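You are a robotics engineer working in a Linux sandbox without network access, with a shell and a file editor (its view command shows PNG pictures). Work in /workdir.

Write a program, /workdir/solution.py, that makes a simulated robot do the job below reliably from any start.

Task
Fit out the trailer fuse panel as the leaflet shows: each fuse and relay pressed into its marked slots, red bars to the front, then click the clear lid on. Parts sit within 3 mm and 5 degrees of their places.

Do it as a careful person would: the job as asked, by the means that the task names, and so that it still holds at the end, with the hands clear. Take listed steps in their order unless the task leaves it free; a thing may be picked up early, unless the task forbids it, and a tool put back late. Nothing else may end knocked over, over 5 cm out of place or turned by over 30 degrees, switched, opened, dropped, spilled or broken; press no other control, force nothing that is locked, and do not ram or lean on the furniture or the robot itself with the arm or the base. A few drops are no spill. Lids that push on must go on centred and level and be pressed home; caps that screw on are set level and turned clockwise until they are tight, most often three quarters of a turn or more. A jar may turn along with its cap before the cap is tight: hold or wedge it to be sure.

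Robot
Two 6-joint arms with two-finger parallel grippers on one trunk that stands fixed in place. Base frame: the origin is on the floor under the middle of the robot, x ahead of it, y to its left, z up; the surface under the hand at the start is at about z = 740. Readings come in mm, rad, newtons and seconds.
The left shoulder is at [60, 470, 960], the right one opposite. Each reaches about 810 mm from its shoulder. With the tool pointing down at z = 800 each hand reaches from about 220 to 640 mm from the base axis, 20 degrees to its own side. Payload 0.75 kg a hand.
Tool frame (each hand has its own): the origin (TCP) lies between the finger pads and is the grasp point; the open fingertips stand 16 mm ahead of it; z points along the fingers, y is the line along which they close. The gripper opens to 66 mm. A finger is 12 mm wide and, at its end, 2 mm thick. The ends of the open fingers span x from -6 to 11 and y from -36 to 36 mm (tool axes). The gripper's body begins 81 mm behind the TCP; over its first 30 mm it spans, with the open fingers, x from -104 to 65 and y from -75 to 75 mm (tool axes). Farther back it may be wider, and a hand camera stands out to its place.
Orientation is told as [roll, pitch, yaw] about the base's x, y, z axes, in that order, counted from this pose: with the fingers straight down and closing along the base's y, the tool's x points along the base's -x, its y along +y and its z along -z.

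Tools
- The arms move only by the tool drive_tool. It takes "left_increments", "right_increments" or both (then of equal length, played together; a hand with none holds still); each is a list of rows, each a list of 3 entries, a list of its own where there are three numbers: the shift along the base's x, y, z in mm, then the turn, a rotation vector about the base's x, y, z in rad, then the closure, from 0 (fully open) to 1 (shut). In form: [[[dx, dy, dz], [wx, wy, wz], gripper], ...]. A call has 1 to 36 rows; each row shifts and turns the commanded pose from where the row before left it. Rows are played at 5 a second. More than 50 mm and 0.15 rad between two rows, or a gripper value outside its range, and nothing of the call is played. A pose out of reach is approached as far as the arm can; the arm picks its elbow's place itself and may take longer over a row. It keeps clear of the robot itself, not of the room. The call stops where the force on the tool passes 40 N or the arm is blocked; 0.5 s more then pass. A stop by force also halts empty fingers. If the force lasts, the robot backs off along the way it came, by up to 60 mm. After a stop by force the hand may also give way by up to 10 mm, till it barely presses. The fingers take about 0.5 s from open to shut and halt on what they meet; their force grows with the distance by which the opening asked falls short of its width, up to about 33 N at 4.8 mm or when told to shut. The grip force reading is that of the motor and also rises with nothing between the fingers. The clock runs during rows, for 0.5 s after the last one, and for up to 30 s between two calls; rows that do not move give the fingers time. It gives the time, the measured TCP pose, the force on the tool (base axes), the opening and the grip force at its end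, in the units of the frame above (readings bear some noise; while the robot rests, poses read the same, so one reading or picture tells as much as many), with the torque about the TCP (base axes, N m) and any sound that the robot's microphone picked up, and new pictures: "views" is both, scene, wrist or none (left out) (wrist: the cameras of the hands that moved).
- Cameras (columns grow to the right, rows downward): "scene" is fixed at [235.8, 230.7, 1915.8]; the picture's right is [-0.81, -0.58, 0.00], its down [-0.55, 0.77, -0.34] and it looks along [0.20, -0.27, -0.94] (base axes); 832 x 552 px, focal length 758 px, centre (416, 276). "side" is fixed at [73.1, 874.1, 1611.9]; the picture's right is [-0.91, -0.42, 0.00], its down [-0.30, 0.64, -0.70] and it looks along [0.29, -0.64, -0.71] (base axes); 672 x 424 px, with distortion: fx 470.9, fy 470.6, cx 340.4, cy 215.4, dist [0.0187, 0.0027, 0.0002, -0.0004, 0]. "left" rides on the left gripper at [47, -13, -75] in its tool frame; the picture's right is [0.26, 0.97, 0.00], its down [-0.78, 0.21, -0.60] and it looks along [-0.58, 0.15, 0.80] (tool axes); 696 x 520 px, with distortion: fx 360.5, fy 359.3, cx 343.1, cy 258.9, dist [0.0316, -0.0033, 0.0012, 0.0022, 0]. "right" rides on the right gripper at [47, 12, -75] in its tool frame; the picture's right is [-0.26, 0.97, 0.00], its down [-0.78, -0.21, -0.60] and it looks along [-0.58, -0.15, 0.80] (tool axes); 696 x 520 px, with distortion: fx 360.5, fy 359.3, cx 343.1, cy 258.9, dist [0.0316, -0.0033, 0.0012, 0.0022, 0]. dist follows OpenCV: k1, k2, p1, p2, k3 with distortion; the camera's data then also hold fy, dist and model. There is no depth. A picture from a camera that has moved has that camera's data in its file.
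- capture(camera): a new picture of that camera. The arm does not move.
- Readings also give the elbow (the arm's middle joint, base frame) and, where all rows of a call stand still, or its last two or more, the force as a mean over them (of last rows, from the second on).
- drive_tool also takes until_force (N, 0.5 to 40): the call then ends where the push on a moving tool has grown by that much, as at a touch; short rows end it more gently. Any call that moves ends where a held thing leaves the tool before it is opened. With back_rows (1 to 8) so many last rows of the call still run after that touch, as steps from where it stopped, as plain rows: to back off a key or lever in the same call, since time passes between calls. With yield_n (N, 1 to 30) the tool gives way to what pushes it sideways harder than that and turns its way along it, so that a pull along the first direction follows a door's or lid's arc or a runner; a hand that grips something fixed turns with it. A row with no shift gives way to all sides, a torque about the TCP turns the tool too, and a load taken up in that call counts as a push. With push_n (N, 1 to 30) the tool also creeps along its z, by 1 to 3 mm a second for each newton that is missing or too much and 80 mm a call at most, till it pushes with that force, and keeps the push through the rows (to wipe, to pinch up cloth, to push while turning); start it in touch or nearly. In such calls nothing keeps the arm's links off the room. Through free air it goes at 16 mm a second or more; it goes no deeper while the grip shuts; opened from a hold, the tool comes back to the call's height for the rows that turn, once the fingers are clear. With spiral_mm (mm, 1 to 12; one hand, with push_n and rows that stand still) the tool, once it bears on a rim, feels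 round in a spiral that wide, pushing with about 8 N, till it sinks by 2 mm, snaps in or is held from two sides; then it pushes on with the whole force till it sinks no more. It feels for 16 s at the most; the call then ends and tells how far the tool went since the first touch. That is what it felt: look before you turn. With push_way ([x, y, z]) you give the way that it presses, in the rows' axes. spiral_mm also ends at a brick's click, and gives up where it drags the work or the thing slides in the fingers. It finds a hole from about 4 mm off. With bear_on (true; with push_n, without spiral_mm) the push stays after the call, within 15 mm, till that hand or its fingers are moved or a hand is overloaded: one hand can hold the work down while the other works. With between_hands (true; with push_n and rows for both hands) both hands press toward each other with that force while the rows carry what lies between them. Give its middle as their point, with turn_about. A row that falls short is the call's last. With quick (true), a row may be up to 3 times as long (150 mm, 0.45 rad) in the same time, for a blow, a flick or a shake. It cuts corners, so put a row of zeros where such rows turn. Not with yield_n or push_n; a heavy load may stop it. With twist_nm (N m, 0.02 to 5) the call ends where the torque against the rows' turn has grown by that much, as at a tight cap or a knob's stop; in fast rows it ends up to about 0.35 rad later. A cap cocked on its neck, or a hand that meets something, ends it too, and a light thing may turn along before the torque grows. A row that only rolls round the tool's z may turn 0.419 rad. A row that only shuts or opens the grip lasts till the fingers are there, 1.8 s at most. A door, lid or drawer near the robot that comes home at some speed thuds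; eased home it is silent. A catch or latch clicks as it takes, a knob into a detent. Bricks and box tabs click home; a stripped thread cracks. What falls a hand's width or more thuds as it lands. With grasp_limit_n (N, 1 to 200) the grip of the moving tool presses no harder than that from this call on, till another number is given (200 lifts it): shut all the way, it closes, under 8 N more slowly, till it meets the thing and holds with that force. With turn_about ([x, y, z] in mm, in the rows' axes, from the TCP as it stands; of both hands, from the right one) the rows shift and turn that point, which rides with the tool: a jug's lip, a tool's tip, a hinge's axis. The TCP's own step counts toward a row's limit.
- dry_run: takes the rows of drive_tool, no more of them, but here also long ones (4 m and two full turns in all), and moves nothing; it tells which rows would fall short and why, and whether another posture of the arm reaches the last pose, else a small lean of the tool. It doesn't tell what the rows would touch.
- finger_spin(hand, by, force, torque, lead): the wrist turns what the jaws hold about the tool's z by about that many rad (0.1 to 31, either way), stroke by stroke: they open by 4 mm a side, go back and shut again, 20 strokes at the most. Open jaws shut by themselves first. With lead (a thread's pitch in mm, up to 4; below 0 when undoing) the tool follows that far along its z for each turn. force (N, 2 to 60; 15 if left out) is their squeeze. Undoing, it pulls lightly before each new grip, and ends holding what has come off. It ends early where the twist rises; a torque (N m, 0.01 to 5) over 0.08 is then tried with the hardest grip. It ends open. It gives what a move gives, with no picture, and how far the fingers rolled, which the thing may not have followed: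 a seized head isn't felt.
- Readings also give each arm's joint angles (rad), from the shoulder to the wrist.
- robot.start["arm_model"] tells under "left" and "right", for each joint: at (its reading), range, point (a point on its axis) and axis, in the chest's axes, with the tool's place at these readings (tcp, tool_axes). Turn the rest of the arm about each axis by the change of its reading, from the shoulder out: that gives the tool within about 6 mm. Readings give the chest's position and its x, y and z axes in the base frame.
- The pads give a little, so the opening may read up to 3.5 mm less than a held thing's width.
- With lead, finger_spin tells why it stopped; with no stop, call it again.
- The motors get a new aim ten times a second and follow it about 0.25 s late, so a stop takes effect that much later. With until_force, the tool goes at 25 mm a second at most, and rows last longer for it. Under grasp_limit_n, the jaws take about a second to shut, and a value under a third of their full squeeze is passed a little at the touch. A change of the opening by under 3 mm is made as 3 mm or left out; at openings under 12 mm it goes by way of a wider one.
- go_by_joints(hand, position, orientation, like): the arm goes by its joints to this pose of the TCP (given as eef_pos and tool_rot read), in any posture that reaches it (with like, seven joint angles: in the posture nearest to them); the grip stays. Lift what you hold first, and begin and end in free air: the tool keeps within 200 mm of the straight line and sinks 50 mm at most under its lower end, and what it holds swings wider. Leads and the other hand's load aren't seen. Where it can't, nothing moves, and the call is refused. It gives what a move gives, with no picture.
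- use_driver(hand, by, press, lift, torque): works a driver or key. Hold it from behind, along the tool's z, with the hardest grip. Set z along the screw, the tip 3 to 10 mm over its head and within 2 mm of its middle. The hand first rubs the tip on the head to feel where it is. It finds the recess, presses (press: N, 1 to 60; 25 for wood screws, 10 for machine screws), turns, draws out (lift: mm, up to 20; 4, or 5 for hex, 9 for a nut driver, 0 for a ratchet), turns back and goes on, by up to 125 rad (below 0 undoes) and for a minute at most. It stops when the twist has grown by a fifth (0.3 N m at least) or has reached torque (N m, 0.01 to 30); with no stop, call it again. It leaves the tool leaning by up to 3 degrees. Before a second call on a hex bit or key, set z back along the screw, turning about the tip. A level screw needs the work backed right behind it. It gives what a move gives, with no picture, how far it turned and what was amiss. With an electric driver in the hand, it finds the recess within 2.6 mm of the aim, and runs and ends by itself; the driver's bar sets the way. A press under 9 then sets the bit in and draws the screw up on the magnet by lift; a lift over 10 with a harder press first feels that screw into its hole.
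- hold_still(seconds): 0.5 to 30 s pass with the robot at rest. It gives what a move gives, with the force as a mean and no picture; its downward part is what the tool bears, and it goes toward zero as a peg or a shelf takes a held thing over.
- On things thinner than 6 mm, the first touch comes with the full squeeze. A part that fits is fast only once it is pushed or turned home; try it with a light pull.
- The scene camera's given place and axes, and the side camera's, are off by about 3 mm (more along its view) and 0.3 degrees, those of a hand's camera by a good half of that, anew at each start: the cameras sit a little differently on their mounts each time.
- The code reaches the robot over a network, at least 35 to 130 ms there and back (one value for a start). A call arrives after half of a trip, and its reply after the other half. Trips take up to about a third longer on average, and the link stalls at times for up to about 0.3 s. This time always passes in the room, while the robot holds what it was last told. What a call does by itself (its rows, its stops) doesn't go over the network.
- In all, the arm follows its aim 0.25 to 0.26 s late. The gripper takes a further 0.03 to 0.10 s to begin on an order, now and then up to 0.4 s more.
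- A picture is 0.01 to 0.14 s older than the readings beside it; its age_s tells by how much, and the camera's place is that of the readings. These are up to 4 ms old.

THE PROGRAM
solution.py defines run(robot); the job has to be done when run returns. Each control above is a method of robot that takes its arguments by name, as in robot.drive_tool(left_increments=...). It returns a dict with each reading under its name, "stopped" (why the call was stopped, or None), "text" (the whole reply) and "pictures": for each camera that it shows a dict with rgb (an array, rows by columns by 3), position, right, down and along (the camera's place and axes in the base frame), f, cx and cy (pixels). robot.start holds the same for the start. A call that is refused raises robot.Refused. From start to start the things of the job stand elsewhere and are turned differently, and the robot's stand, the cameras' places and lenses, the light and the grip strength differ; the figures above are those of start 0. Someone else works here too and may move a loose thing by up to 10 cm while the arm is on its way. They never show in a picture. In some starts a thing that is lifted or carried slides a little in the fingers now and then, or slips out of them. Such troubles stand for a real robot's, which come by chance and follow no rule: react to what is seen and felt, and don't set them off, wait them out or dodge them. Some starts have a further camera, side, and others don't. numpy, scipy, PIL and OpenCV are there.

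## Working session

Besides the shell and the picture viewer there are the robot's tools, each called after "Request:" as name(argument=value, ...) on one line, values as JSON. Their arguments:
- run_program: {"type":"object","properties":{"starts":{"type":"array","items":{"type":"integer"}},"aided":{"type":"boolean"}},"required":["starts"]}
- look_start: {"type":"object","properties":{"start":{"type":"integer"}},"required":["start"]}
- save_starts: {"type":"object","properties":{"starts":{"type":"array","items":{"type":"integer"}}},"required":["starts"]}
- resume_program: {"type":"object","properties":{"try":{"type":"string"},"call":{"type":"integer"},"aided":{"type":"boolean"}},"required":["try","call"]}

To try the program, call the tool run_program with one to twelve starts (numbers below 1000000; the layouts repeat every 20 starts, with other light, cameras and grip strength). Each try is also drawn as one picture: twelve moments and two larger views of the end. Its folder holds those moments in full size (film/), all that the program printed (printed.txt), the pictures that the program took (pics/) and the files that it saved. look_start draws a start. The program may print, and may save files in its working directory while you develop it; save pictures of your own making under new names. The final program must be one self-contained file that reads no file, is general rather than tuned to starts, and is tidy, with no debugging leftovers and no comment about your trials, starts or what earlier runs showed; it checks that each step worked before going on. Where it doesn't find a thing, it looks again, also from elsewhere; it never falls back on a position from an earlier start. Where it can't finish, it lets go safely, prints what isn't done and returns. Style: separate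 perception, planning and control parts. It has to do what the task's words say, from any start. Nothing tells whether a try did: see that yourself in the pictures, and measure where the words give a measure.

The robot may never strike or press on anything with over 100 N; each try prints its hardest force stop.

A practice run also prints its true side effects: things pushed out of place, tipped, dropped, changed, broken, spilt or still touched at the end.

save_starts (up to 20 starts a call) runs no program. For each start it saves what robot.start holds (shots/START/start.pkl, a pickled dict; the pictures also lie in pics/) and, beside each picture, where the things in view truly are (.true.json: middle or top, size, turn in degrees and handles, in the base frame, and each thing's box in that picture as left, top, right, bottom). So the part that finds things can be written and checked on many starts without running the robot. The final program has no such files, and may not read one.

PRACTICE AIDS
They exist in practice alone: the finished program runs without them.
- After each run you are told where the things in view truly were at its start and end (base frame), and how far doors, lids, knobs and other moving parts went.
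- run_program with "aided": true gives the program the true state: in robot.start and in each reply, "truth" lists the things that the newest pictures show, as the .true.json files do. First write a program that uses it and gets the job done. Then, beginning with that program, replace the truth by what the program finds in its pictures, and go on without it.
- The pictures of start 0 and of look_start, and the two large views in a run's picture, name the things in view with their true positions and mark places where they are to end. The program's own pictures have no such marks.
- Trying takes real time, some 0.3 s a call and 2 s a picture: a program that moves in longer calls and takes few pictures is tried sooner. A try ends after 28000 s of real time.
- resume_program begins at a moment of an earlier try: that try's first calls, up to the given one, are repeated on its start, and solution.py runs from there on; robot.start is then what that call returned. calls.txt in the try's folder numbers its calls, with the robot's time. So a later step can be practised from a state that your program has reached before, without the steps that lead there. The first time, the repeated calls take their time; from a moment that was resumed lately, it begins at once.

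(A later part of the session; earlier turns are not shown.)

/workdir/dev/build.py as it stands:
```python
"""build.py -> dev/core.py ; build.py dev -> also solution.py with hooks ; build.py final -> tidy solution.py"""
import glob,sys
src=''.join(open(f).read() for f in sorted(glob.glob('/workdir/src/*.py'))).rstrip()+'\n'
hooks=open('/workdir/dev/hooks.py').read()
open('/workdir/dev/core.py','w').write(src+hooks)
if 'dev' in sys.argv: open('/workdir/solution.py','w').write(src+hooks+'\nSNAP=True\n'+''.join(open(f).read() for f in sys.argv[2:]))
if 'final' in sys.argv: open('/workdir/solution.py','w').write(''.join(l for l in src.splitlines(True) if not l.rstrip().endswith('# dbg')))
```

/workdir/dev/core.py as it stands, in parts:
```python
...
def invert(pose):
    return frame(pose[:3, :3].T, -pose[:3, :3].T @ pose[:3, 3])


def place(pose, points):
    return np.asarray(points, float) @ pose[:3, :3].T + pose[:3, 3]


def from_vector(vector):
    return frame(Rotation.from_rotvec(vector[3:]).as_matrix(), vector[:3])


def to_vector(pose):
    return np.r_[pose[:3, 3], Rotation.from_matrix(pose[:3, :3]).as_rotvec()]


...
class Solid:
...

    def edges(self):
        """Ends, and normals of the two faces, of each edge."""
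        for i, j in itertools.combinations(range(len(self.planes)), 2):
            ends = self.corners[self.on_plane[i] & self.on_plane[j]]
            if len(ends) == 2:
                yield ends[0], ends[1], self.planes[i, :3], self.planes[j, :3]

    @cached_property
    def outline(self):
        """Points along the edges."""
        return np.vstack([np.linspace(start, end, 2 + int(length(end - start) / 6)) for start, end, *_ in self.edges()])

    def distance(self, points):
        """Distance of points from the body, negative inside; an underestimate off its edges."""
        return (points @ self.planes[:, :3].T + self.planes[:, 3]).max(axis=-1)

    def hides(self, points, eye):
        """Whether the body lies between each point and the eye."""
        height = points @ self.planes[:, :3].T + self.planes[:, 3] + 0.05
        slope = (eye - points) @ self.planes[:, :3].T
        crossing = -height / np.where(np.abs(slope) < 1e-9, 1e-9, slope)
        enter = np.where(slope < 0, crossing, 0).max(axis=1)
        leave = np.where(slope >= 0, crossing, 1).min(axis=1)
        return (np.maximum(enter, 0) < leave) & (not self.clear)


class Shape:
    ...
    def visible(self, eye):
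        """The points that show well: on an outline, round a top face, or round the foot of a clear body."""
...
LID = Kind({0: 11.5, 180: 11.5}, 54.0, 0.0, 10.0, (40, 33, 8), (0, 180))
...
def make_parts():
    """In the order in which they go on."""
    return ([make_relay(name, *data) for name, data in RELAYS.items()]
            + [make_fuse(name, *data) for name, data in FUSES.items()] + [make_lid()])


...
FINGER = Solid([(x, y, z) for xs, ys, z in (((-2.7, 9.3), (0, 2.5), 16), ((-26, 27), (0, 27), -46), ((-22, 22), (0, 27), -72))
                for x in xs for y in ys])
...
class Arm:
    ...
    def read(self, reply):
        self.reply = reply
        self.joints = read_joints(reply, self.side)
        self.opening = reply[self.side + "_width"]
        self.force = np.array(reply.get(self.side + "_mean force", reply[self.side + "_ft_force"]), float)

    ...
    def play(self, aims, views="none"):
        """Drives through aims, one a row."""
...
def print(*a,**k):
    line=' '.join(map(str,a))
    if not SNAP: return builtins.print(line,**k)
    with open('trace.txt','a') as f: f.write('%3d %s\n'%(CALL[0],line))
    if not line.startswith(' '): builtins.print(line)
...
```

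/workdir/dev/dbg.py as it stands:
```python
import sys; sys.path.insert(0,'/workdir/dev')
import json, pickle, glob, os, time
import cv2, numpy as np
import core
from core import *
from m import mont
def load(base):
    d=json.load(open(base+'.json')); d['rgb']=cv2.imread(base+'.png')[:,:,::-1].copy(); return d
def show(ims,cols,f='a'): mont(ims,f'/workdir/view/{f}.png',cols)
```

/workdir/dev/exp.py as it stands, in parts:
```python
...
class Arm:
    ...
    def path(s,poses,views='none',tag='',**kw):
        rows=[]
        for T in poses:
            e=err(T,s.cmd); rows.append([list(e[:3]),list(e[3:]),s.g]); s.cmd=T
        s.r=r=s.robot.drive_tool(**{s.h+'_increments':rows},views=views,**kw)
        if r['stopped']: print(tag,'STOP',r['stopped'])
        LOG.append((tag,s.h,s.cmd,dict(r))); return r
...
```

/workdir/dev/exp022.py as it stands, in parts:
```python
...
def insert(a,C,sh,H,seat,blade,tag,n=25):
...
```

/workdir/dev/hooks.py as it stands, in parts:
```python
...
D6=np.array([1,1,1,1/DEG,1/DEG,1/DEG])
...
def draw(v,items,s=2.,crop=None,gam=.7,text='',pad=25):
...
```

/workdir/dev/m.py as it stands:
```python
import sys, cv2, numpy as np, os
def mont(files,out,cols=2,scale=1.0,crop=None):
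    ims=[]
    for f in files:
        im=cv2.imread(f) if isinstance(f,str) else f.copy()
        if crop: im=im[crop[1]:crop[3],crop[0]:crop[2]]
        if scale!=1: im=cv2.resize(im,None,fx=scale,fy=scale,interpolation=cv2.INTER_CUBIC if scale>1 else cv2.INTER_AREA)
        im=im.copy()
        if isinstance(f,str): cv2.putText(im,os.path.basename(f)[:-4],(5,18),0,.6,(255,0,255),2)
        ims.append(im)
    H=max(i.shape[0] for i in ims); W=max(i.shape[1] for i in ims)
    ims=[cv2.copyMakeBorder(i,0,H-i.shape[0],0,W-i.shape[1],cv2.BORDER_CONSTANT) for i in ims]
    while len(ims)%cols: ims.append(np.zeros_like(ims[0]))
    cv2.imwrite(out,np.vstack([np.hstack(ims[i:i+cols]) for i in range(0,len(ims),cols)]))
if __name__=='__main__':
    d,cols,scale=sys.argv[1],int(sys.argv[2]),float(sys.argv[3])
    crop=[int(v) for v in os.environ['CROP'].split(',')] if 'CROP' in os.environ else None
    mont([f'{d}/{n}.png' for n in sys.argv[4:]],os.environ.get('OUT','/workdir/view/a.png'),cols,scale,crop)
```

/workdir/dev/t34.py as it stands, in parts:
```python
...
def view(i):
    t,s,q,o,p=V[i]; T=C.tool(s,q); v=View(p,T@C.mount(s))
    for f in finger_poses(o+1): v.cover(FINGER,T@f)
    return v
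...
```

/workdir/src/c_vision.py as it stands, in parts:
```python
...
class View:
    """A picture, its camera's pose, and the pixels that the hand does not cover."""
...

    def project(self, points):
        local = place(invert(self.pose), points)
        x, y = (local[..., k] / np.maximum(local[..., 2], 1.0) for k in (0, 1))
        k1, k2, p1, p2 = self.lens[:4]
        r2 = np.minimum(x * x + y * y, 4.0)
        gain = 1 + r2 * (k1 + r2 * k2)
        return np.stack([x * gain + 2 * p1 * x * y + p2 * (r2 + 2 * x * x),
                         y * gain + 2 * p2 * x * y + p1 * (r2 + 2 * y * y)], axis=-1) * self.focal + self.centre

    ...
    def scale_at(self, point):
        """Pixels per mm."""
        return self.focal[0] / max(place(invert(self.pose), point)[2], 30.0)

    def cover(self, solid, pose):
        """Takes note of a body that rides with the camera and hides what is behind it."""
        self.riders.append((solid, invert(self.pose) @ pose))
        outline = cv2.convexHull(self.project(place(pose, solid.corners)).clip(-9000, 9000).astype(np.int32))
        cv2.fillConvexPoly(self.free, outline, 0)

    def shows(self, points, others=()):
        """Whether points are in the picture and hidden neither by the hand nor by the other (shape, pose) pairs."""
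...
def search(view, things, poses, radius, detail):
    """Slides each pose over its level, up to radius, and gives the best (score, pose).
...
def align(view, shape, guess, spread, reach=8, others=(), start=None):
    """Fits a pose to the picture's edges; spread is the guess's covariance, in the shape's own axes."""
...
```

Request:
run_program(starts=[7,3,1,6], aided=true)

```text
start 7: the program ran to its end; ended at 519 s after 252 calls; force stops 0; side effects: fp lid is still touched; picture: runs/027_start7/film.png
truly, at the start (base frame, mm): plug-in relay middle [313.0, -245.0, 767.0], turned 23.0 degrees; plug-in relay middle [372.0, -220.0, 767.0], turned -67.0 degrees; plug-in relay middle [254.0, -270.0, 767.0], turned -157.0 degrees; maxi fuse middle [442.0, 161.0, 765.0], turned -71.0 degrees; maxi fuse middle [355.0, 131.0, 765.0], turned -71.0 degrees; maxi fuse middle [486.0, 176.0, 765.0], turned -71.0 degrees; maxi fuse middle [399.0, 146.0, 765.0], turned -71.0 degrees; clear panel lid middle [266.0, -20.0, 770.0], turned -89.0 degrees; wooden relay block middle [313.0, -245.0, 750.0], turned -67.0 degrees; wooden fuse block middle [421.0, 154.0, 750.0], turned -71.0 degrees; banded short socket middle [310.0, 385.0, 759.0], turned -61.0 degrees; fuse panel leaflet middle [648.0, 81.0, 873.0], turned -91.0 degrees; banded short socket middle [385.0, 380.0, 759.0], turned -77.0 degrees
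truly, at the end (base frame, mm): plug-in relay middle [424.0, 22.0, 778.0], turned -90.0 degrees; plug-in relay middle [424.0, -30.0, 778.0], turned -90.0 degrees; plug-in relay middle [424.0, -82.0, 778.0], turned -90.0 degrees; maxi fuse middle [379.0, 27.0, 775.0], turned -90.0 degrees; maxi fuse middle [379.0, -10.0, 775.0], turned -90.0 degrees; maxi fuse middle [379.0, -48.0, 775.0], turned -90.0 degrees; maxi fuse middle [379.0, -87.0, 775.0], turned -90.0 degrees; clear panel lid middle [399.0, -31.0, 795.0], turned -90.0 degrees; wooden fuse block middle [404.0, 163.0, 750.0], turned -71.0 degrees; wooden relay block middle [309.0, -247.0, 750.0], turned -67.0 degrees; fuse panel leaflet middle [648.0, 81.0, 873.0], turned -91.0 degrees; banded short socket middle [320.0, 450.0, 759.0], turned -135.0 degrees; banded short socket middle [310.0, 385.0, 759.0], turned -61.0 degrees; banded short socket middle [395.0, 445.0, 759.0], turned -93.0 degrees; banded short socket middle [385.0, 380.0, 759.0], turned -77.0 degrees; banded deep socket middle [480.0, 450.0, 778.0], turned -125.0 degrees
Trying again, since the lid has moved in the fingers.
Stopped, since the lid has moved in the fingers.
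Not fitted: the lid.

start 3: the program ran to its end; ended at 329 s after 147 calls; force stops 0; side effects: fp fuse50 is still touched; picture: runs/027_start3/film.png
truly, at the start (base frame, mm): plug-in relay middle [440.0, -211.0, 767.0], turned -13.0 degrees; plug-in relay middle [503.0, -225.0, 767.0], turned -103.0 degrees; plug-in relay middle [378.0, -197.0, 767.0], turned 167.0 degrees; maxi fuse middle [466.0, 222.0, 765.0], turned -61.0 degrees; maxi fuse middle [385.0, 178.0, 765.0], turned -61.0 degrees; maxi fuse middle [507.0, 244.0, 765.0], turned -61.0 degrees; maxi fuse middle [426.0, 200.0, 765.0], turned -61.0 degrees; clear panel lid middle [297.0, 2.0, 770.0], turned -99.0 degrees; wooden fuse block middle [446.0, 211.0, 750.0], turned -61.0 degrees; banded short socket middle [360.0, 385.0, 759.0], turned -61.0 degrees; wooden relay block middle [440.0, -211.0, 750.0], turned -103.0 degrees; banded short socket middle [435.0, 380.0, 759.0], turned -77.0 degrees; banded deep socket middle [520.0, 380.0, 778.0], turned -109.0 degrees; banded short socket middle [370.0, 450.0, 759.0], turned -135.0 degrees; banded short socket middle [445.0, 445.0, 759.0], turned -93.0 degrees; fuse panel leaflet middle [682.0, -89.0, 873.0], turned -83.0 degrees
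truly, at the end (base frame, mm): plug-in relay middle [474.0, 22.0, 778.0], turned -90.0 degrees; plug-in relay middle [474.0, -30.0, 778.0], turned -90.0 degrees; plug-in relay middle [474.0, -82.0, 778.0], turned -90.0 degrees; maxi fuse middle [465.0, 222.0, 765.0], turned -61.0 degrees; maxi fuse middle [384.0, 178.0, 765.0], turned -61.0 degrees; maxi fuse middle [505.0, 244.0, 765.0], turned -61.0 degrees; maxi fuse middle [424.0, 200.0, 801.0], turned -61.0 degrees; clear panel lid middle [297.0, 2.0, 770.0], turned -99.0 degrees; wooden fuse block middle [444.0, 211.0, 750.0], turned -61.0 degrees; banded short socket middle [435.0, 380.0, 759.0], turned -77.0 degrees; banded short socket middle [360.0, 385.0, 759.0], turned -61.0 degrees; banded deep socket middle [520.0, 380.0, 778.0], turned -109.0 degrees; banded short socket middle [445.0, 445.0, 759.0], turned -93.0 degrees; banded deep socket middle [530.0, 450.0, 778.0], turned -125.0 degrees; fuse panel leaflet middle [682.0, -89.0, 873.0], turned -83.0 degrees; wooden relay block middle [431.0, -217.0, 750.0], turned -102.0 degrees
Trying again, since the 50 A fuse is not where it was.
Trying again, since the 50 A fuse has moved in the fingers.
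Stopped, since the 50 A fuse has moved in the fingers.
Not fitted: the 50 A fuse, the 40 A fuse, the 30 A fuse, the 20 A fuse, the lid.

start 1: the program ran to its end; ended at 531 s after 254 calls; force stops 0; side effects: none; picture: runs/027_start1/film.png
truly, at the start (base frame, mm): plug-in relay middle [423.0, -262.0, 767.0], turned -1.0 degrees; plug-in relay middle [487.0, -263.0, 767.0], turned -91.0 degrees; plug-in relay middle [359.0, -261.0, 767.0], turned 179.0 degrees; maxi fuse middle [373.0, 85.0, 765.0], turned -79.0 degrees; maxi fuse middle [283.0, 68.0, 765.0], turned -79.0 degrees; maxi fuse middle [418.0, 94.0, 765.0], turned -79.0 degrees; maxi fuse middle [328.0, 76.0, 765.0], turned -79.0 degrees; clear panel lid middle [321.0, -119.0, 770.0], turned -106.0 degrees; wooden fuse block middle [351.0, 81.0, 750.0], turned -79.0 degrees; wooden relay block middle [423.0, -262.0, 750.0], turned -91.0 degrees; banded short socket middle [360.0, 335.0, 759.0], turned -61.0 degrees; banded short socket middle [435.0, 330.0, 759.0], turned -77.0 degrees; banded deep socket middle [520.0, 330.0, 778.0], turned -109.0 degrees; banded short socket middle [370.0, 400.0, 759.0], turned -135.0 degrees; banded short socket middle [445.0, 395.0, 759.0], turned -93.0 degrees; banded deep socket middle [530.0, 400.0, 778.0], turned -125.0 degrees
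truly, at the end (base frame, mm): plug-in relay middle [474.0, -29.0, 778.0], turned -89.0 degrees; plug-in relay middle [474.0, -80.0, 778.0], turned -90.0 degrees; plug-in relay middle [474.0, -132.0, 777.0], turned -90.0 degrees; maxi fuse middle [429.0, -24.0, 775.0], turned -90.0 degrees; maxi fuse middle [429.0, -62.0, 775.0], turned -90.0 degrees; maxi fuse middle [429.0, -100.0, 775.0], turned -90.0 degrees; maxi fuse middle [429.0, -137.0, 775.0], turned -90.0 degrees; clear panel lid middle [450.0, -80.0, 792.0], turned -90.0 degrees; banded short socket middle [370.0, 400.0, 759.0], turned -135.0 degrees; banded short socket middle [360.0, 335.0, 759.0], turned -61.0 degrees; banded short socket middle [445.0, 395.0, 759.0], turned -93.0 degrees; socket holder middle [460.0, 620.0, 753.0], turned -90.0 degrees; banded short socket middle [435.0, 330.0, 759.0], turned -77.0 degrees; banded deep socket middle [530.0, 400.0, 778.0], turned -125.0 degrees; wooden relay block middle [416.0, -264.0, 750.0], turned -91.0 degrees; banded deep socket middle [520.0, 330.0, 778.0], turned -109.0 degrees
All relays, fuses and the lid are fitted.

start 6: the program ran to its end; ended at 166 s after 68 calls; force stops 0; side effects: fp stop is still touched; picture: runs/027_start6/film.png
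truly, at the start (base frame, mm): plug-in relay middle [450.0, -248.0, 767.0], turned 15.0 degrees; plug-in relay middle [512.0, -231.0, 767.0], turned -75.0 degrees; plug-in relay middle [388.0, -265.0, 767.0], turned -165.0 degrees; maxi fuse middle [478.0, 153.0, 765.0], turned -92.0 degrees; maxi fuse middle [386.0, 156.0, 765.0], turned -92.0 degrees; maxi fuse middle [524.0, 152.0, 765.0], turned -92.0 degrees; maxi fuse middle [432.0, 154.0, 765.0], turned -92.0 degrees; clear panel lid middle [354.0, 16.0, 770.0], turned -85.0 degrees; wooden fuse block middle [455.0, 154.0, 750.0], turned -92.0 degrees; wooden relay block middle [450.0, -248.0, 750.0], turned -75.0 degrees; banded short socket middle [410.0, 385.0, 759.0], turned -61.0 degrees; banded short socket middle [485.0, 380.0, 759.0], turned -77.0 degrees; banded short socket middle [420.0, 450.0, 759.0], turned -135.0 degrees; banded deep socket middle [570.0, 380.0, 778.0], turned -109.0 degrees; banded short socket middle [495.0, 445.0, 759.0], turned -93.0 degrees
truly, at the end (base frame, mm): plug-in relay middle [447.0, -249.0, 767.0], turned 15.0 degrees; plug-in relay middle [521.0, -30.0, 796.0], turned -89.0 degrees; plug-in relay middle [524.0, -82.0, 778.0], turned -90.0 degrees; maxi fuse middle [478.0, 153.0, 765.0], turned -92.0 degrees; maxi fuse middle [386.0, 156.0, 765.0], turned -92.0 degrees; maxi fuse middle [524.0, 152.0, 765.0], turned -92.0 degrees; maxi fuse middle [432.0, 154.0, 765.0], turned -92.0 degrees; clear panel lid middle [354.0, 16.0, 770.0], turned -85.0 degrees; wooden fuse block middle [455.0, 154.0, 750.0], turned -92.0 degrees; fuse panel leaflet middle [741.0, 24.0, 873.0], turned -103.0 degrees; wooden relay block middle [446.0, -250.0, 750.0], turned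 -75.0 degrees; banded short socket middle [420.0, 450.0, 759.0], turned -135.0 degrees; banded short socket middle [410.0, 385.0, 759.0], turned -61.0 degrees; banded short socket middle [495.0, 445.0, 759.0], turned -93.0 degrees; banded short socket middle [485.0, 380.0, 759.0], turned -77.0 degrees; socket holder middle [510.0, 670.0, 753.0], turned -90.0 degrees
Trying again, since the STOP relay has moved in the fingers.
Stopped, since the STOP relay has moved in the fingers.
Not fitted: the STOP relay, the TURN relay, the 50 A fuse, the 40 A fuse, the 30 A fuse, the 20 A fuse, the lid.
```

```bash
cd /workdir && tail -22 runs/027_start7/trace.txt | cut -c1-170; echo; tail -42 runs/027_start1/trace.txt | cut -c1-170; echo;  tail -24 runs/027_start3/trace.txt | cut -c1-170; echo; tail -18 runs/027_start6/trace.txt | cut -c1-170; ls runs/027_start7/v2[45]* runs/027_start3/v1[34]* runs/027_start6/v0[56]*
```

```text
235    search 0.57 [-0.9 -3.2  0.   0.   0.   0. ]
235    locate 0.77 305 [ 0.6 -3.3  0.1  0.   0.2  0.5]
237    locate 0.78 242 [ 0.1 -0.3  0.3 -0.1 -0.  -0.2]
237    reach [ 0.4 -0.   0.5  0.   0.1 -0.1] [-0.2  0.7  1.6]
238    shut 11.2 [-0.4  0.3  2. ]
240    hold 0.79 182 [-0.4  0.3 -0.   0.4  0.6 -0.1]
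240    place True [  0.   0. -10.   0.   0.   0.]
243    hold 0.63 145 [ 0.2  0.1  0.4  0.  -0.   0.1]
243    panel (0.89, 64, array([-0.1, -0. ,  0. , -0. ,  0. ,  0. ]))
243    hover [ 1.7  3.6 -2.   0.1 -1.3 -0.2]
245    hold 0.64 148 [-0.3 -0.1 -0.4 -0.1  0.2 -0.1]
245    panel (0.89, 62, array([-0.1, -0.1,  0. , -0. ,  0. ,  0. ]))
245    hover [ 0.7 -0.7  0.4 -0.3 -0.2  0. ]
247    hold 0.8 185 [-0.3  0.5 -0.9  0.2 -0.1 -0. ]
247    panel (0.83, 50, array([ 0. , -0.1, -0. , -0. ,  0. ,  0. ]))
247    hover [-0.5 -0.2  0.6 -0.2  0.   0. ]
248    peck [ 0.2 -0.1  5.   0.1  0.2  0.1] [-1.4  0.1  0.7]
249    hold 0.51 119 [-0.2  0.3 -0.5  0.  -0.   0.1]
249 Trying again, since the lid has moved in the fingers.
252 Stopped, since the lid has moved in the fingers.
252 Not fitted: the lid.
252    cpu 45 s

215    push 3 [-0.4 -0.2 -5.2 -0.4 -0.  -0.4] [-0.4  0.1  6.5]
216    push 6 [-0.3 -0.4 -4.3 -0.4  0.  -0.2] [0.1 1.4 8.9]
217    push 10 [-0.3 -0.2 -3.2 -0.5  0.1 -0.3] [-0.1  0.6 13.2]
218    !! drive_tool None ['heard: snap']
218    push 14 [-0.2  0.4  1.1 -0.3  0.1 -0.2] [ 3.9  4.9 12.7]
219    eased [-0.   0.5  1.  -0.2  0.  -0.2] [-0.9  0.1  1.9]
222    locate 0.76 138 [ 0.8  0.  -0.3 -0.2 -0.1  0.1]
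222    left at [ 0.  -0.8 -0.3 -0.1  0.2  0.1]
224    follow the relay block 0.65 0.65 [ 0.  0.  0.  0.  0. -1.]
224    follow the fuse block 0.76 0.77 [ 2.8 -4.6  0.   0.   0.  -1. ]
224   == the lid right [ -1.6   0.   62.4  15.7  -0.  179.3]
229    search 0.64 [ 3.1 -1.4  0.   0.   0.   0. ]
229    locate 0.78 295 [ 0.6 -0.8  0.7  0.2  0.  -0.6]
231    locate 0.76 237 [ 0.3 -0.2  0.2 -0.  -0.1 -0.1]
231    reach [ 0.9 -0.4  0.6 -0.3  0.1 -0.4] [-0.1  0.5  1.8]
232    shut 11.2 [0.5 1.1 2.9]
234    hold 0.81 199 [-0.4  0.4 -0.   0.2  0.3 -0.1]
234    place True [  0.   0. -10.   0.   0.   0.]
237    hold 0.74 183 [ 0.  -0.  -0.   0.   0.  -0.1]
237    panel (0.87, 59, array([-0.2,  0.1,  0. , -0. ,  0. , -0. ]))
237    hover [ 2.4 -1.2 -4.4  0.  -0.9  0.1]
239    hold 0.78 192 [ 0.  -0.  -0.  -0.1 -0.   0. ]
239    panel (0.77, 54, array([ 0. , -0.1, -0. ,  0. , -0. ,  0. ]))
239    hover [ 1.3  1.2  1.4  0.3 -0.4 -0.2]
241    hold 0.75 185 [-0.1 -0.  -0.  -0.1  0.1  0.1]
241    panel (0.84, 49, array([-0. , -0.1,  0. , -0. , -0. , -0. ]))
241    hover [ 0.5  0.1  0.4 -0.  -0.3 -0.1]
242    peck [-0.3 -0.1  2.3 -0.3  0.1 -0. ] [0.  0.9 1.2]
243    hold 0.6 149 [ 0. -0. -0. -0. -0. -0.]
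243    panel (0.85, 45, array([ 0., -0., -0.,  0., -0., -0.]))
244    push 1 [ 0.2 -0.1 -3.4 -0.3  0.1  0. ] [-0.2  0.5  0.7]
245    push 3 [-0.3 -0.5 -2.8 -0.4  0.1  0. ] [-3.2 -2.6  7.6]
246    push 6 [-0.5 -0.6 -2.7 -0.4  0.2 -0. ] [-1.6 -1.4 12.2]
247    push 10 [-0.8 -0.7 -2.4 -0.5  0.3  0. ] [ 1.4  1.3 16. ]
248    push 14 [-0.8 -0.8 -2.4 -0.5  0.3  0.1] [ 1.1  1.1 17.6]
249    !! drive_tool None ['heard: snap']
249    push 18 [-0.7 -1.  -1.6 -0.6  0.3  0.1] [ 1.6  1.7 21.9]
250    eased [-0.3 -0.8 -2.  -0.5  0.2  0. ] [-1.3  0.1  2.6]
253    locate 0.55 140 [-1.9  1.1  0.8  0.5  0.2 -0.1]
253    left at [ 1.1  1.9  0.8  0.2 -0.5 -0.1]
254 All relays, fuses and the lid are fitted.
254    cpu 48 s

121    locate 0.84 192 [ 0.2  0.1  0.1 -0.1 -0.1 -0.1]
121    left at [ 0.1 -0.2  0.1 -0.1  0.1 -0.1]
123    follow the relay block 0.73 0.73 [ 1.5 -0.3  0.   0.   0.  -1. ]
123    follow the fuse block 0.84 0.84 [0. 0. 0. 0. 0. 0.]
123   == the 50 A fuse left [ -2.8   0.   21.1   0.  -40.    0. ]
128    search 0.57 [-18.3   0.5   0.    0.    0.    4. ]
128    locate 0.39 69 [-17.9   1.9   0.2  -0.2  -0.    5.5]
128 Trying again, since the 50 A fuse is not where it was.
131    follow the relay block 0.73 0.73 [ 0.  0.  0.  0.  0. -1.]
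131    follow the fuse block 0.84 0.84 [0. 0. 0. 0. 0. 0.]
131   == the 50 A fuse left [ -2.8   0.   21.1   0.  -40.    0. ]
136    search 0.56 [-17.7   0.9   0.    0.    0.    4. ]
136    locate 0.49 92 [-17.5   1.4   0.1   0.    0.    1.7]
137    reach [ 2.6 -1.4  0.3 -0.3  0.   0. ] [0.1 0.  2.6]
138    reach [ 3.1 -1.8  1.6 -0.1 -0.6 -0. ] [-2.4  2.4  3.3]
139    reach [ 0.9  1.1  1.8  0.2 -0.   0.3] [-1.9  2.4  4.8]
141    locate 0.5 97 [-0.2  1.5  0.  -0.2  0.   2. ]
141    reach [ 0.2  0.3  0.3 -0.2  0.3  2.2] [-0.3  0.8  1.8]
142    shut 7.0 [-0.2  0.6  1.4]
144    hold 0.46 32 [-0.7  0.8  0.2  0.2  0.3 -0.2]
144 Trying again, since the 50 A fuse has moved in the fingers.
147 Stopped, since the 50 A fuse has moved in the fingers.
147 Not fitted: the 50 A fuse, the 40 A fuse, the 30 A fuse, the 20 A fuse, the lid.
147    cpu 42 s

 47    eased [-0.3  0.1  0.7 -0.1 -0.1  0.2] [-5.8 -4.4  6.8]
 50    locate 0.82 178 [ 0.4  0.3 -0.   0.   0.4 -0.4]
 50    left at [ 0.3 -0.4 -0.   0.4 -0.  -0.4]
 52    follow the relay block 0.83 0.84 [1.7 0.3 0.  0.  0.  1. ]
 52    follow the fuse block 0.81 0.81 [ 1.8  0.7  0.   0.   0.  -1. ]
 52   == the STOP relay right [  2.1  -0.   23.3  54.1  -0.  171.7]
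 57    search 0.94 [-1.9 -1.5  0.   0.   0.   0. ]
 57    locate 0.86 183 [-1.5 -1.2  0.  -0.  -0.  -0.2]
 59    locate 0.92 201 [-0.1  0.1  0.1 -0.  -0.   0. ]
 59    reach [ 0.3  0.8 -0.5  0.2  0.1 -0.2] [0.8 1.  1.3]
 60    shut 26.4 [0.  0.1 2.8]
 62    hold 0.94 220 [ 0.6  0.3  0.1 -0.1 -0.4 -0. ]
 62    place True [ 0. 24.  0.  0.  0.  0.]
 65    hold 0.42 98 [ 0.2 -0.   0.1 -0.   0.2 -0. ]
 65 Trying again, since the STOP relay has moved in the fingers.
 68 Stopped, since the STOP relay has moved in the fingers.
 68 Not fitted: the STOP relay, the TURN relay, the 50 A fuse, the 40 A fuse, the 30 A fuse, the 20 A fuse, the lid.
 68    cpu 32 s
runs/027_start3/v136_locate.jpg
runs/027_start3/v141_locate.jpg
runs/027_start3/v144_hold.jpg
runs/027_start3/v145_trouble.jpg
runs/027_start3/v146_trouble.jpg
runs/027_start6/v050_locate.jpg
runs/027_start6/v057_locate.jpg
runs/027_start6/v059_locate.jpg
runs/027_start6/v062_hold.jpg
runs/027_start6/v065_hold.jpg
runs/027_start6/v066_trouble.jpg
runs/027_start6/v067_trouble.jpg
runs/027_start7/v240_hold.jpg
runs/027_start7/v243_hold.jpg
runs/027_start7/v243_panel.jpg
runs/027_start7/v245_hold.jpg
runs/027_start7/v245_panel.jpg
runs/027_start7/v247_hold.jpg
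runs/027_start7/v247_panel.jpg
runs/027_start7/v249_hold.jpg
runs/027_start7/v250_trouble.jpg
runs/027_start7/v251_trouble.jpg
```

```bash
cd /workdir && python3 - <<'E'
import sys; sys.path.insert(0,'dev')
from m import mont
R='runs/027_start'
mont([R+n+'.jpg' for n in ('7/v247_hold','7/v249_hold','6/v065_hold','3/v136_locate','3/v141_locate','3/v144_hold')],'view/a.png',3)
E
grep -n "truly\|lid" runs/027_start1/printed.txt | head; ls runs/027_start3/pics | tail -12
```

```text
1:All relays, fuses and the lid are fitted.
165_left.json
165_left.png
171_left.json
171_left.png
174_left.json
174_left.png
175_left.json
175_left.png
176_right.json
176_right.png
177_scene.json
177_scene.png
```

View /workdir/view/a.png

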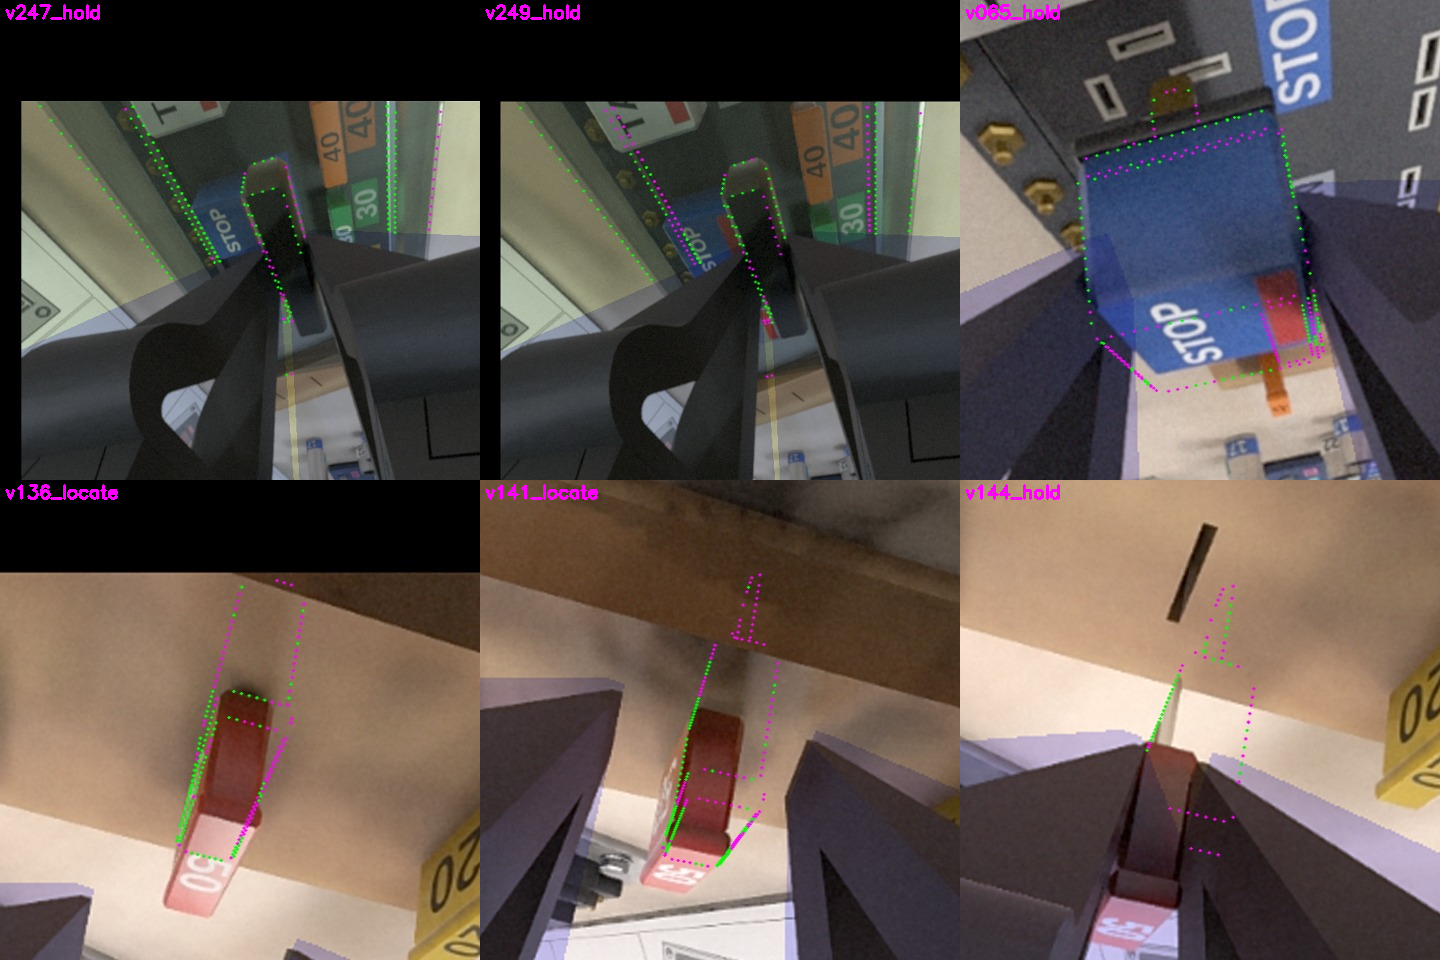

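View /workdir/runs/027_start1/film.png

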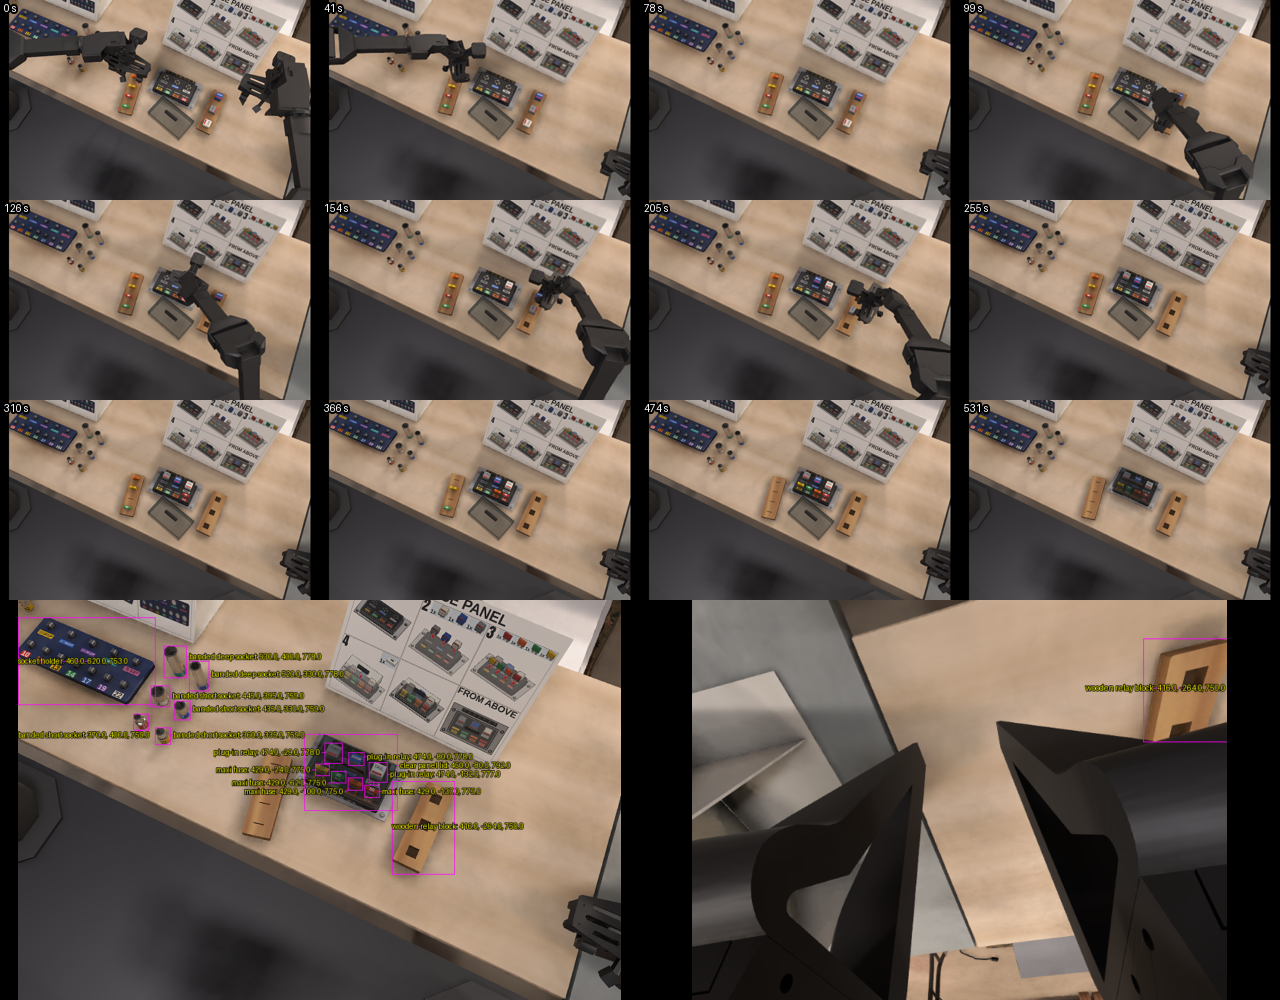

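```bash
cd /workdir && sed -n 1,12p runs/027_start3/calls.txt | cut -c1-200; ls runs/027_start3/pics | head -20 | tr '\n' ' '; python3 - <<'E'
import pickle
L=pickle.load(open('runs/027_start3/log.pkl','rb'))
for e in L:
    if e[0]=='drive_tool' and e[2].get('views')=='wrist': print(e[1]); print(e[3]['text'][-700:]); print(e[3].keys()); break
E
df -h /workdir | tail -1; du -sh runs
```

```text
1 4.3 s drive_tool
2 8.5 s drive_tool
3 8.6 s capture
4 36.3 s drive_tool
5 37.1 s drive_tool
6 41.9 s drive_tool
7 42.7 s drive_tool
8 45.9 s drive_tool
9 46.7 s drive_tool
10 49.8 s drive_tool
11 50.6 s drive_tool
12 56.7 s drive_tool
000_left.json 000_left.png 000_right.json 000_right.png 000_scene.json 000_scene.png 000_side.json 000_side.png 004_scene.json 004_scene.png 007_left.json 007_left.png 010_left.json 010_left.png 012_left.json 012_left.png 015_left.json 015_left.png 019_right.json 019_right.png 5
t_mean force: [-0.82, 1.48, 0.72]
left_torque: [0.05, 0.03, -0.04]
left_width: 65.9
left_gripper_force: 0.1
left_joint angles: [1.1, 0.895, 0.0, 0.771, -0.358, 1.436, 1.485]
left_elbow: [182.9, 228.0, 1101.0]
right_eef_pos: [248.5, -519.6, 1014.9]
right_tool_rot: [0.021, 0.0, -0.002]
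right_ft_force: [-0.2, 0.2, -0.2]
right_mean force: [-0.14, 0.4, 0.67]
right_torque: [0.0, 0.02, -0.03]
right_width: 65.9
right_gripper_force: 0.1
right_joint angles: [-0.278, -0.536, 0.0, 2.22, 0.019, 1.464, -0.278]
right_elbow: [-38.0, -442.0, 1248.2]
left joints allow a turn about the tool's z of: [4.538, -1.571]
chest position: [0.0, 0.0, 959.8]
chest axes: [[1.0, 0.0, 0.0], [0.0, 1.0, 0.0], [0.0, 0.0, 1.0]]
dict_keys(['stopped', 'text', 't', 'left_eef_pos', 'left_tool_rot', 'left_ft_force', 'left_mean force', 'left_torque', 'left_width', 'left_gripper_force', 'left_joint angles', 'left_elbow', 'right_eef_pos', 'right_tool_rot', 'right_ft_force', 'right_mean force', 'right_torque', 'right_width', 'right_gripper_force', 'right_joint angles', 'right_elbow', "left joints allow a turn about the tool's z of", 'chest position', 'chest axes', 'truth'])
/dev/vda        252G  2.7G   79G   4% /
1.1G	runs
```

```bash
cd /workdir && python3 - <<'E'
p='src/c_vision.py'; s=open(p).read()
s=s.replace('''    def project(self, points):
        local =''','''    @cached_property
    def edge_maps(self):
        """For each of twelve directions, how clearly an edge that runs that way passes near each pixel."""
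        xx, xy, yy = ((self.slopes[i] * self.slopes[j]).sum(axis=2) for i, j in ((0, 0), (0, 1), (1, 1)))
        maps = []
        for angle in np.arange(12) * np.pi / 12:
            power = (xx * np.sin(angle) ** 2 - xy * np.sin(2 * angle) + yy * np.cos(angle) ** 2).clip(0)
            clarity = (power / (xx + yy + 1e-6)) ** 8 * power / (power + self.grain ** 2)
            maps.append(cv2.GaussianBlur(cv2.dilate(clarity.astype(np.float32), np.ones((3, 3))), (0, 0), 1))
        maps = np.array(maps)
        maps -= maps.mean(axis=0)
        maps[:, (0, -1)], maps[:, :, (0, -1)] = 0, 0
        return maps

    def project(self, points):
        local =''')
s=s.rstrip()+'''


def scan(view, shape, guess, steps, others=()):
    """Scores poses by the edges under the shape's. They are the guess shifted and turned by steps, in its own axes."""
    seen = shape.visible(place(invert(guess), view.pose[:3, 3]))
    seen[seen] = view.shows(place(guess, shape.points[seen]), others)
    chosen = np.flatnonzero(seen)[::1 + seen.sum() // 120]
    rotations = guess[:3, :3] @ Rotation.from_rotvec(steps[:, 3:]).as_matrix()
    pixels, ahead = (view.project(points[chosen] @ rotations.transpose(0, 2, 1) + place(guess, steps[:, None, :3]))
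                     for points in (shape.points, shape.points + shape.along))
    direction = np.round(np.arctan2(*(ahead - pixels).T[::-1]).T * 12 / np.pi).astype(int) % 12
    column, row = np.round(pixels).clip(0, view.size - 1).astype(int).transpose(2, 0, 1)
    return view.edge_maps[direction, row, column].sum(axis=1) / max(len(chosen), 1)


def fit(view, shape, guess, limits, spread, others=(), axes=np.eye(3)):
    """The best match within limits of the guess; spread is the further play. Both are along and about the given axes."""
    axes = np.kron(np.eye(2), axes)
    spread = axes.T @ np.diag(np.square(spread)) @ axes
    steps = np.random.default_rng(0).uniform(-1, 1, (6000, 6)) * limits @ axes
    scores = scan(view, shape, guess, steps, others)
    metric = np.repeat([1, np.linalg.norm(shape.points, axis=1).mean()], 3) * view.scale_at(guess[:3, 3])
    matches = [align(view, shape, guess, spread, 8, others)]
    for _ in range(5):
        step = steps[scores.argmax()]
        scores[np.linalg.norm((steps - step) * metric, axis=1) < 9] = -1
        matches.append(align(view, shape, guess @ from_vector(step), spread, 6, others))
    if DEBUG: print('    fit', [(round(m.share, 2), m.count) for m in matches])  # dbg
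    return max(matches, key=lambda match: match.share * match.count ** 0.25 * (1.03 if match is matches[0] else 1))


'''
open(p,'w').write(s)
E
cat >> dev/hooks.py <<'E'
DEBUG=False
E
python3 dev/build.py; cat > dev/rv.py <<'E'
from dbg import *
import re
def views(run):
    """yields call,name,View,poses,part"""
    L=pickle.load(open(f'{run}/log.pkl','rb'))
    pics=sorted(f[:-4] for f in glob.glob(f'{run}/pics/*.png') if re.search('_(left|right).png',f) and '/000_' not in f)
    calls=[e[1] for e in L if e[0]=='drive_tool' and e[2].get('views')=='wrist']
    pic=dict(zip(calls,pics)); parts={p.name:p for p in make_parts()}; starts=[]
    for l in open(f'{run}/trace.txt'):
        m=re.match(r'\s*(\d+)\s+== (.*?) (left|right)',l)
        if m: starts.append((int(m[1]),parts[m[2]]))
    for e in L:
        if e[0]!='view': continue
        _,c,name,pose,riders,poses=e[:6]
        def mk(c=c,pose=pose,riders=riders):
            v=View(load(pic[c]),pose)
            for o in riders: v.cover(FINGER,pose@o)
            return v
        yield c,name,mk,poses,([None]+[p for k,p in starts if k<c])[-1]
E
cat > dev/t50.py <<'E'
from rv import *
core.DEBUG=True
ims=[]
for run,c0,nm in (('027_start3',136,'locate'),('027_start3',141,'locate'),('027_start3',144,'hold'),('027_start6',65,'hold'),('027_start7',249,'hold'),('027_start1',253,'locate')):
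    for c,name,mk,poses,part in views('/workdir/runs/'+run):
        if c==c0 and name==nm:
            v=mk(); t=time.time(); g=poses[0]
            if nm=='locate':
                m=fit(v,part.shape,g,[20,20,1,0,0,.12] if part.kind is not LID else [5,5,1,0,0,.03],[.8,.8,.8,.006,.006,.025])
            else:
                tool=v.pose@v.riders[0][1]; ax=(invert(tool)@g)[:3,:3]
                m=fit(v,part.shape,g,[8,0,8,0,.2,0],[.7,.25,.7,.005,.02,.005],axes=ax)
            print(run,c,part.name,round(m.share,2),m.count,to_vector(invert(g)@m.pose)*D6,round(time.time()-t,2))
            ims.append(draw(v,[(part.shape,m.pose)],480,'auto',pad=50))
show(ims,3)
E
cd dev && python3 t50.py
```

```text
    fit [(0.49, 92), (0.71, 148), (0.76, 156), (0.43, 81), (0.45, 85), (0.41, 75)]
027_start3 136 the 50 A fuse 0.76 156 [15.4  0.7  2.  -0.3  0.3 -1.4] 0.43
    fit [(0.46, 97), (0.72, 161), (0.73, 163), (0.58, 128), (0.44, 59), (0.73, 162)]
027_start3 141 the 50 A fuse 0.73 163 [17.6 -1.3  1.  -0.2 -0.  -4.1] 0.36
    fit [(0.45, 32), (0.37, 18), (0.49, 33), (0.39, 22), (0.45, 23), (0.41, 25)]
027_start3 144 the 50 A fuse 0.49 33 [ 6.3  0.2 -2.2 -0.  10.7  0.1] 0.21
    fit [(0.41, 97), (0.84, 194), (0.87, 202), (0.64, 151), (0.56, 131), (0.6, 135)]
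027_start6 65 the STOP relay 0.87 202 [-0.9 -0.  -3.6 -0.1  2.9  0.1] 0.4
    fit [(0.51, 119), (0.52, 121), (0.44, 101), (0.44, 98), (0.43, 95), (0.42, 95)]
027_start7 249 the lid 0.51 119 [-0.1  0.  -0.   0.   0.   0. ] 0.38
    fit [(0.47, 160), (0.49, 165), (0.43, 146), (0.46, 159), (0.44, 150), (0.49, 166)]
027_start1 253 the lid 0.49 166 [-0.8 -1.8 -0.4 -1.   0.1  0.2] 0.54
```

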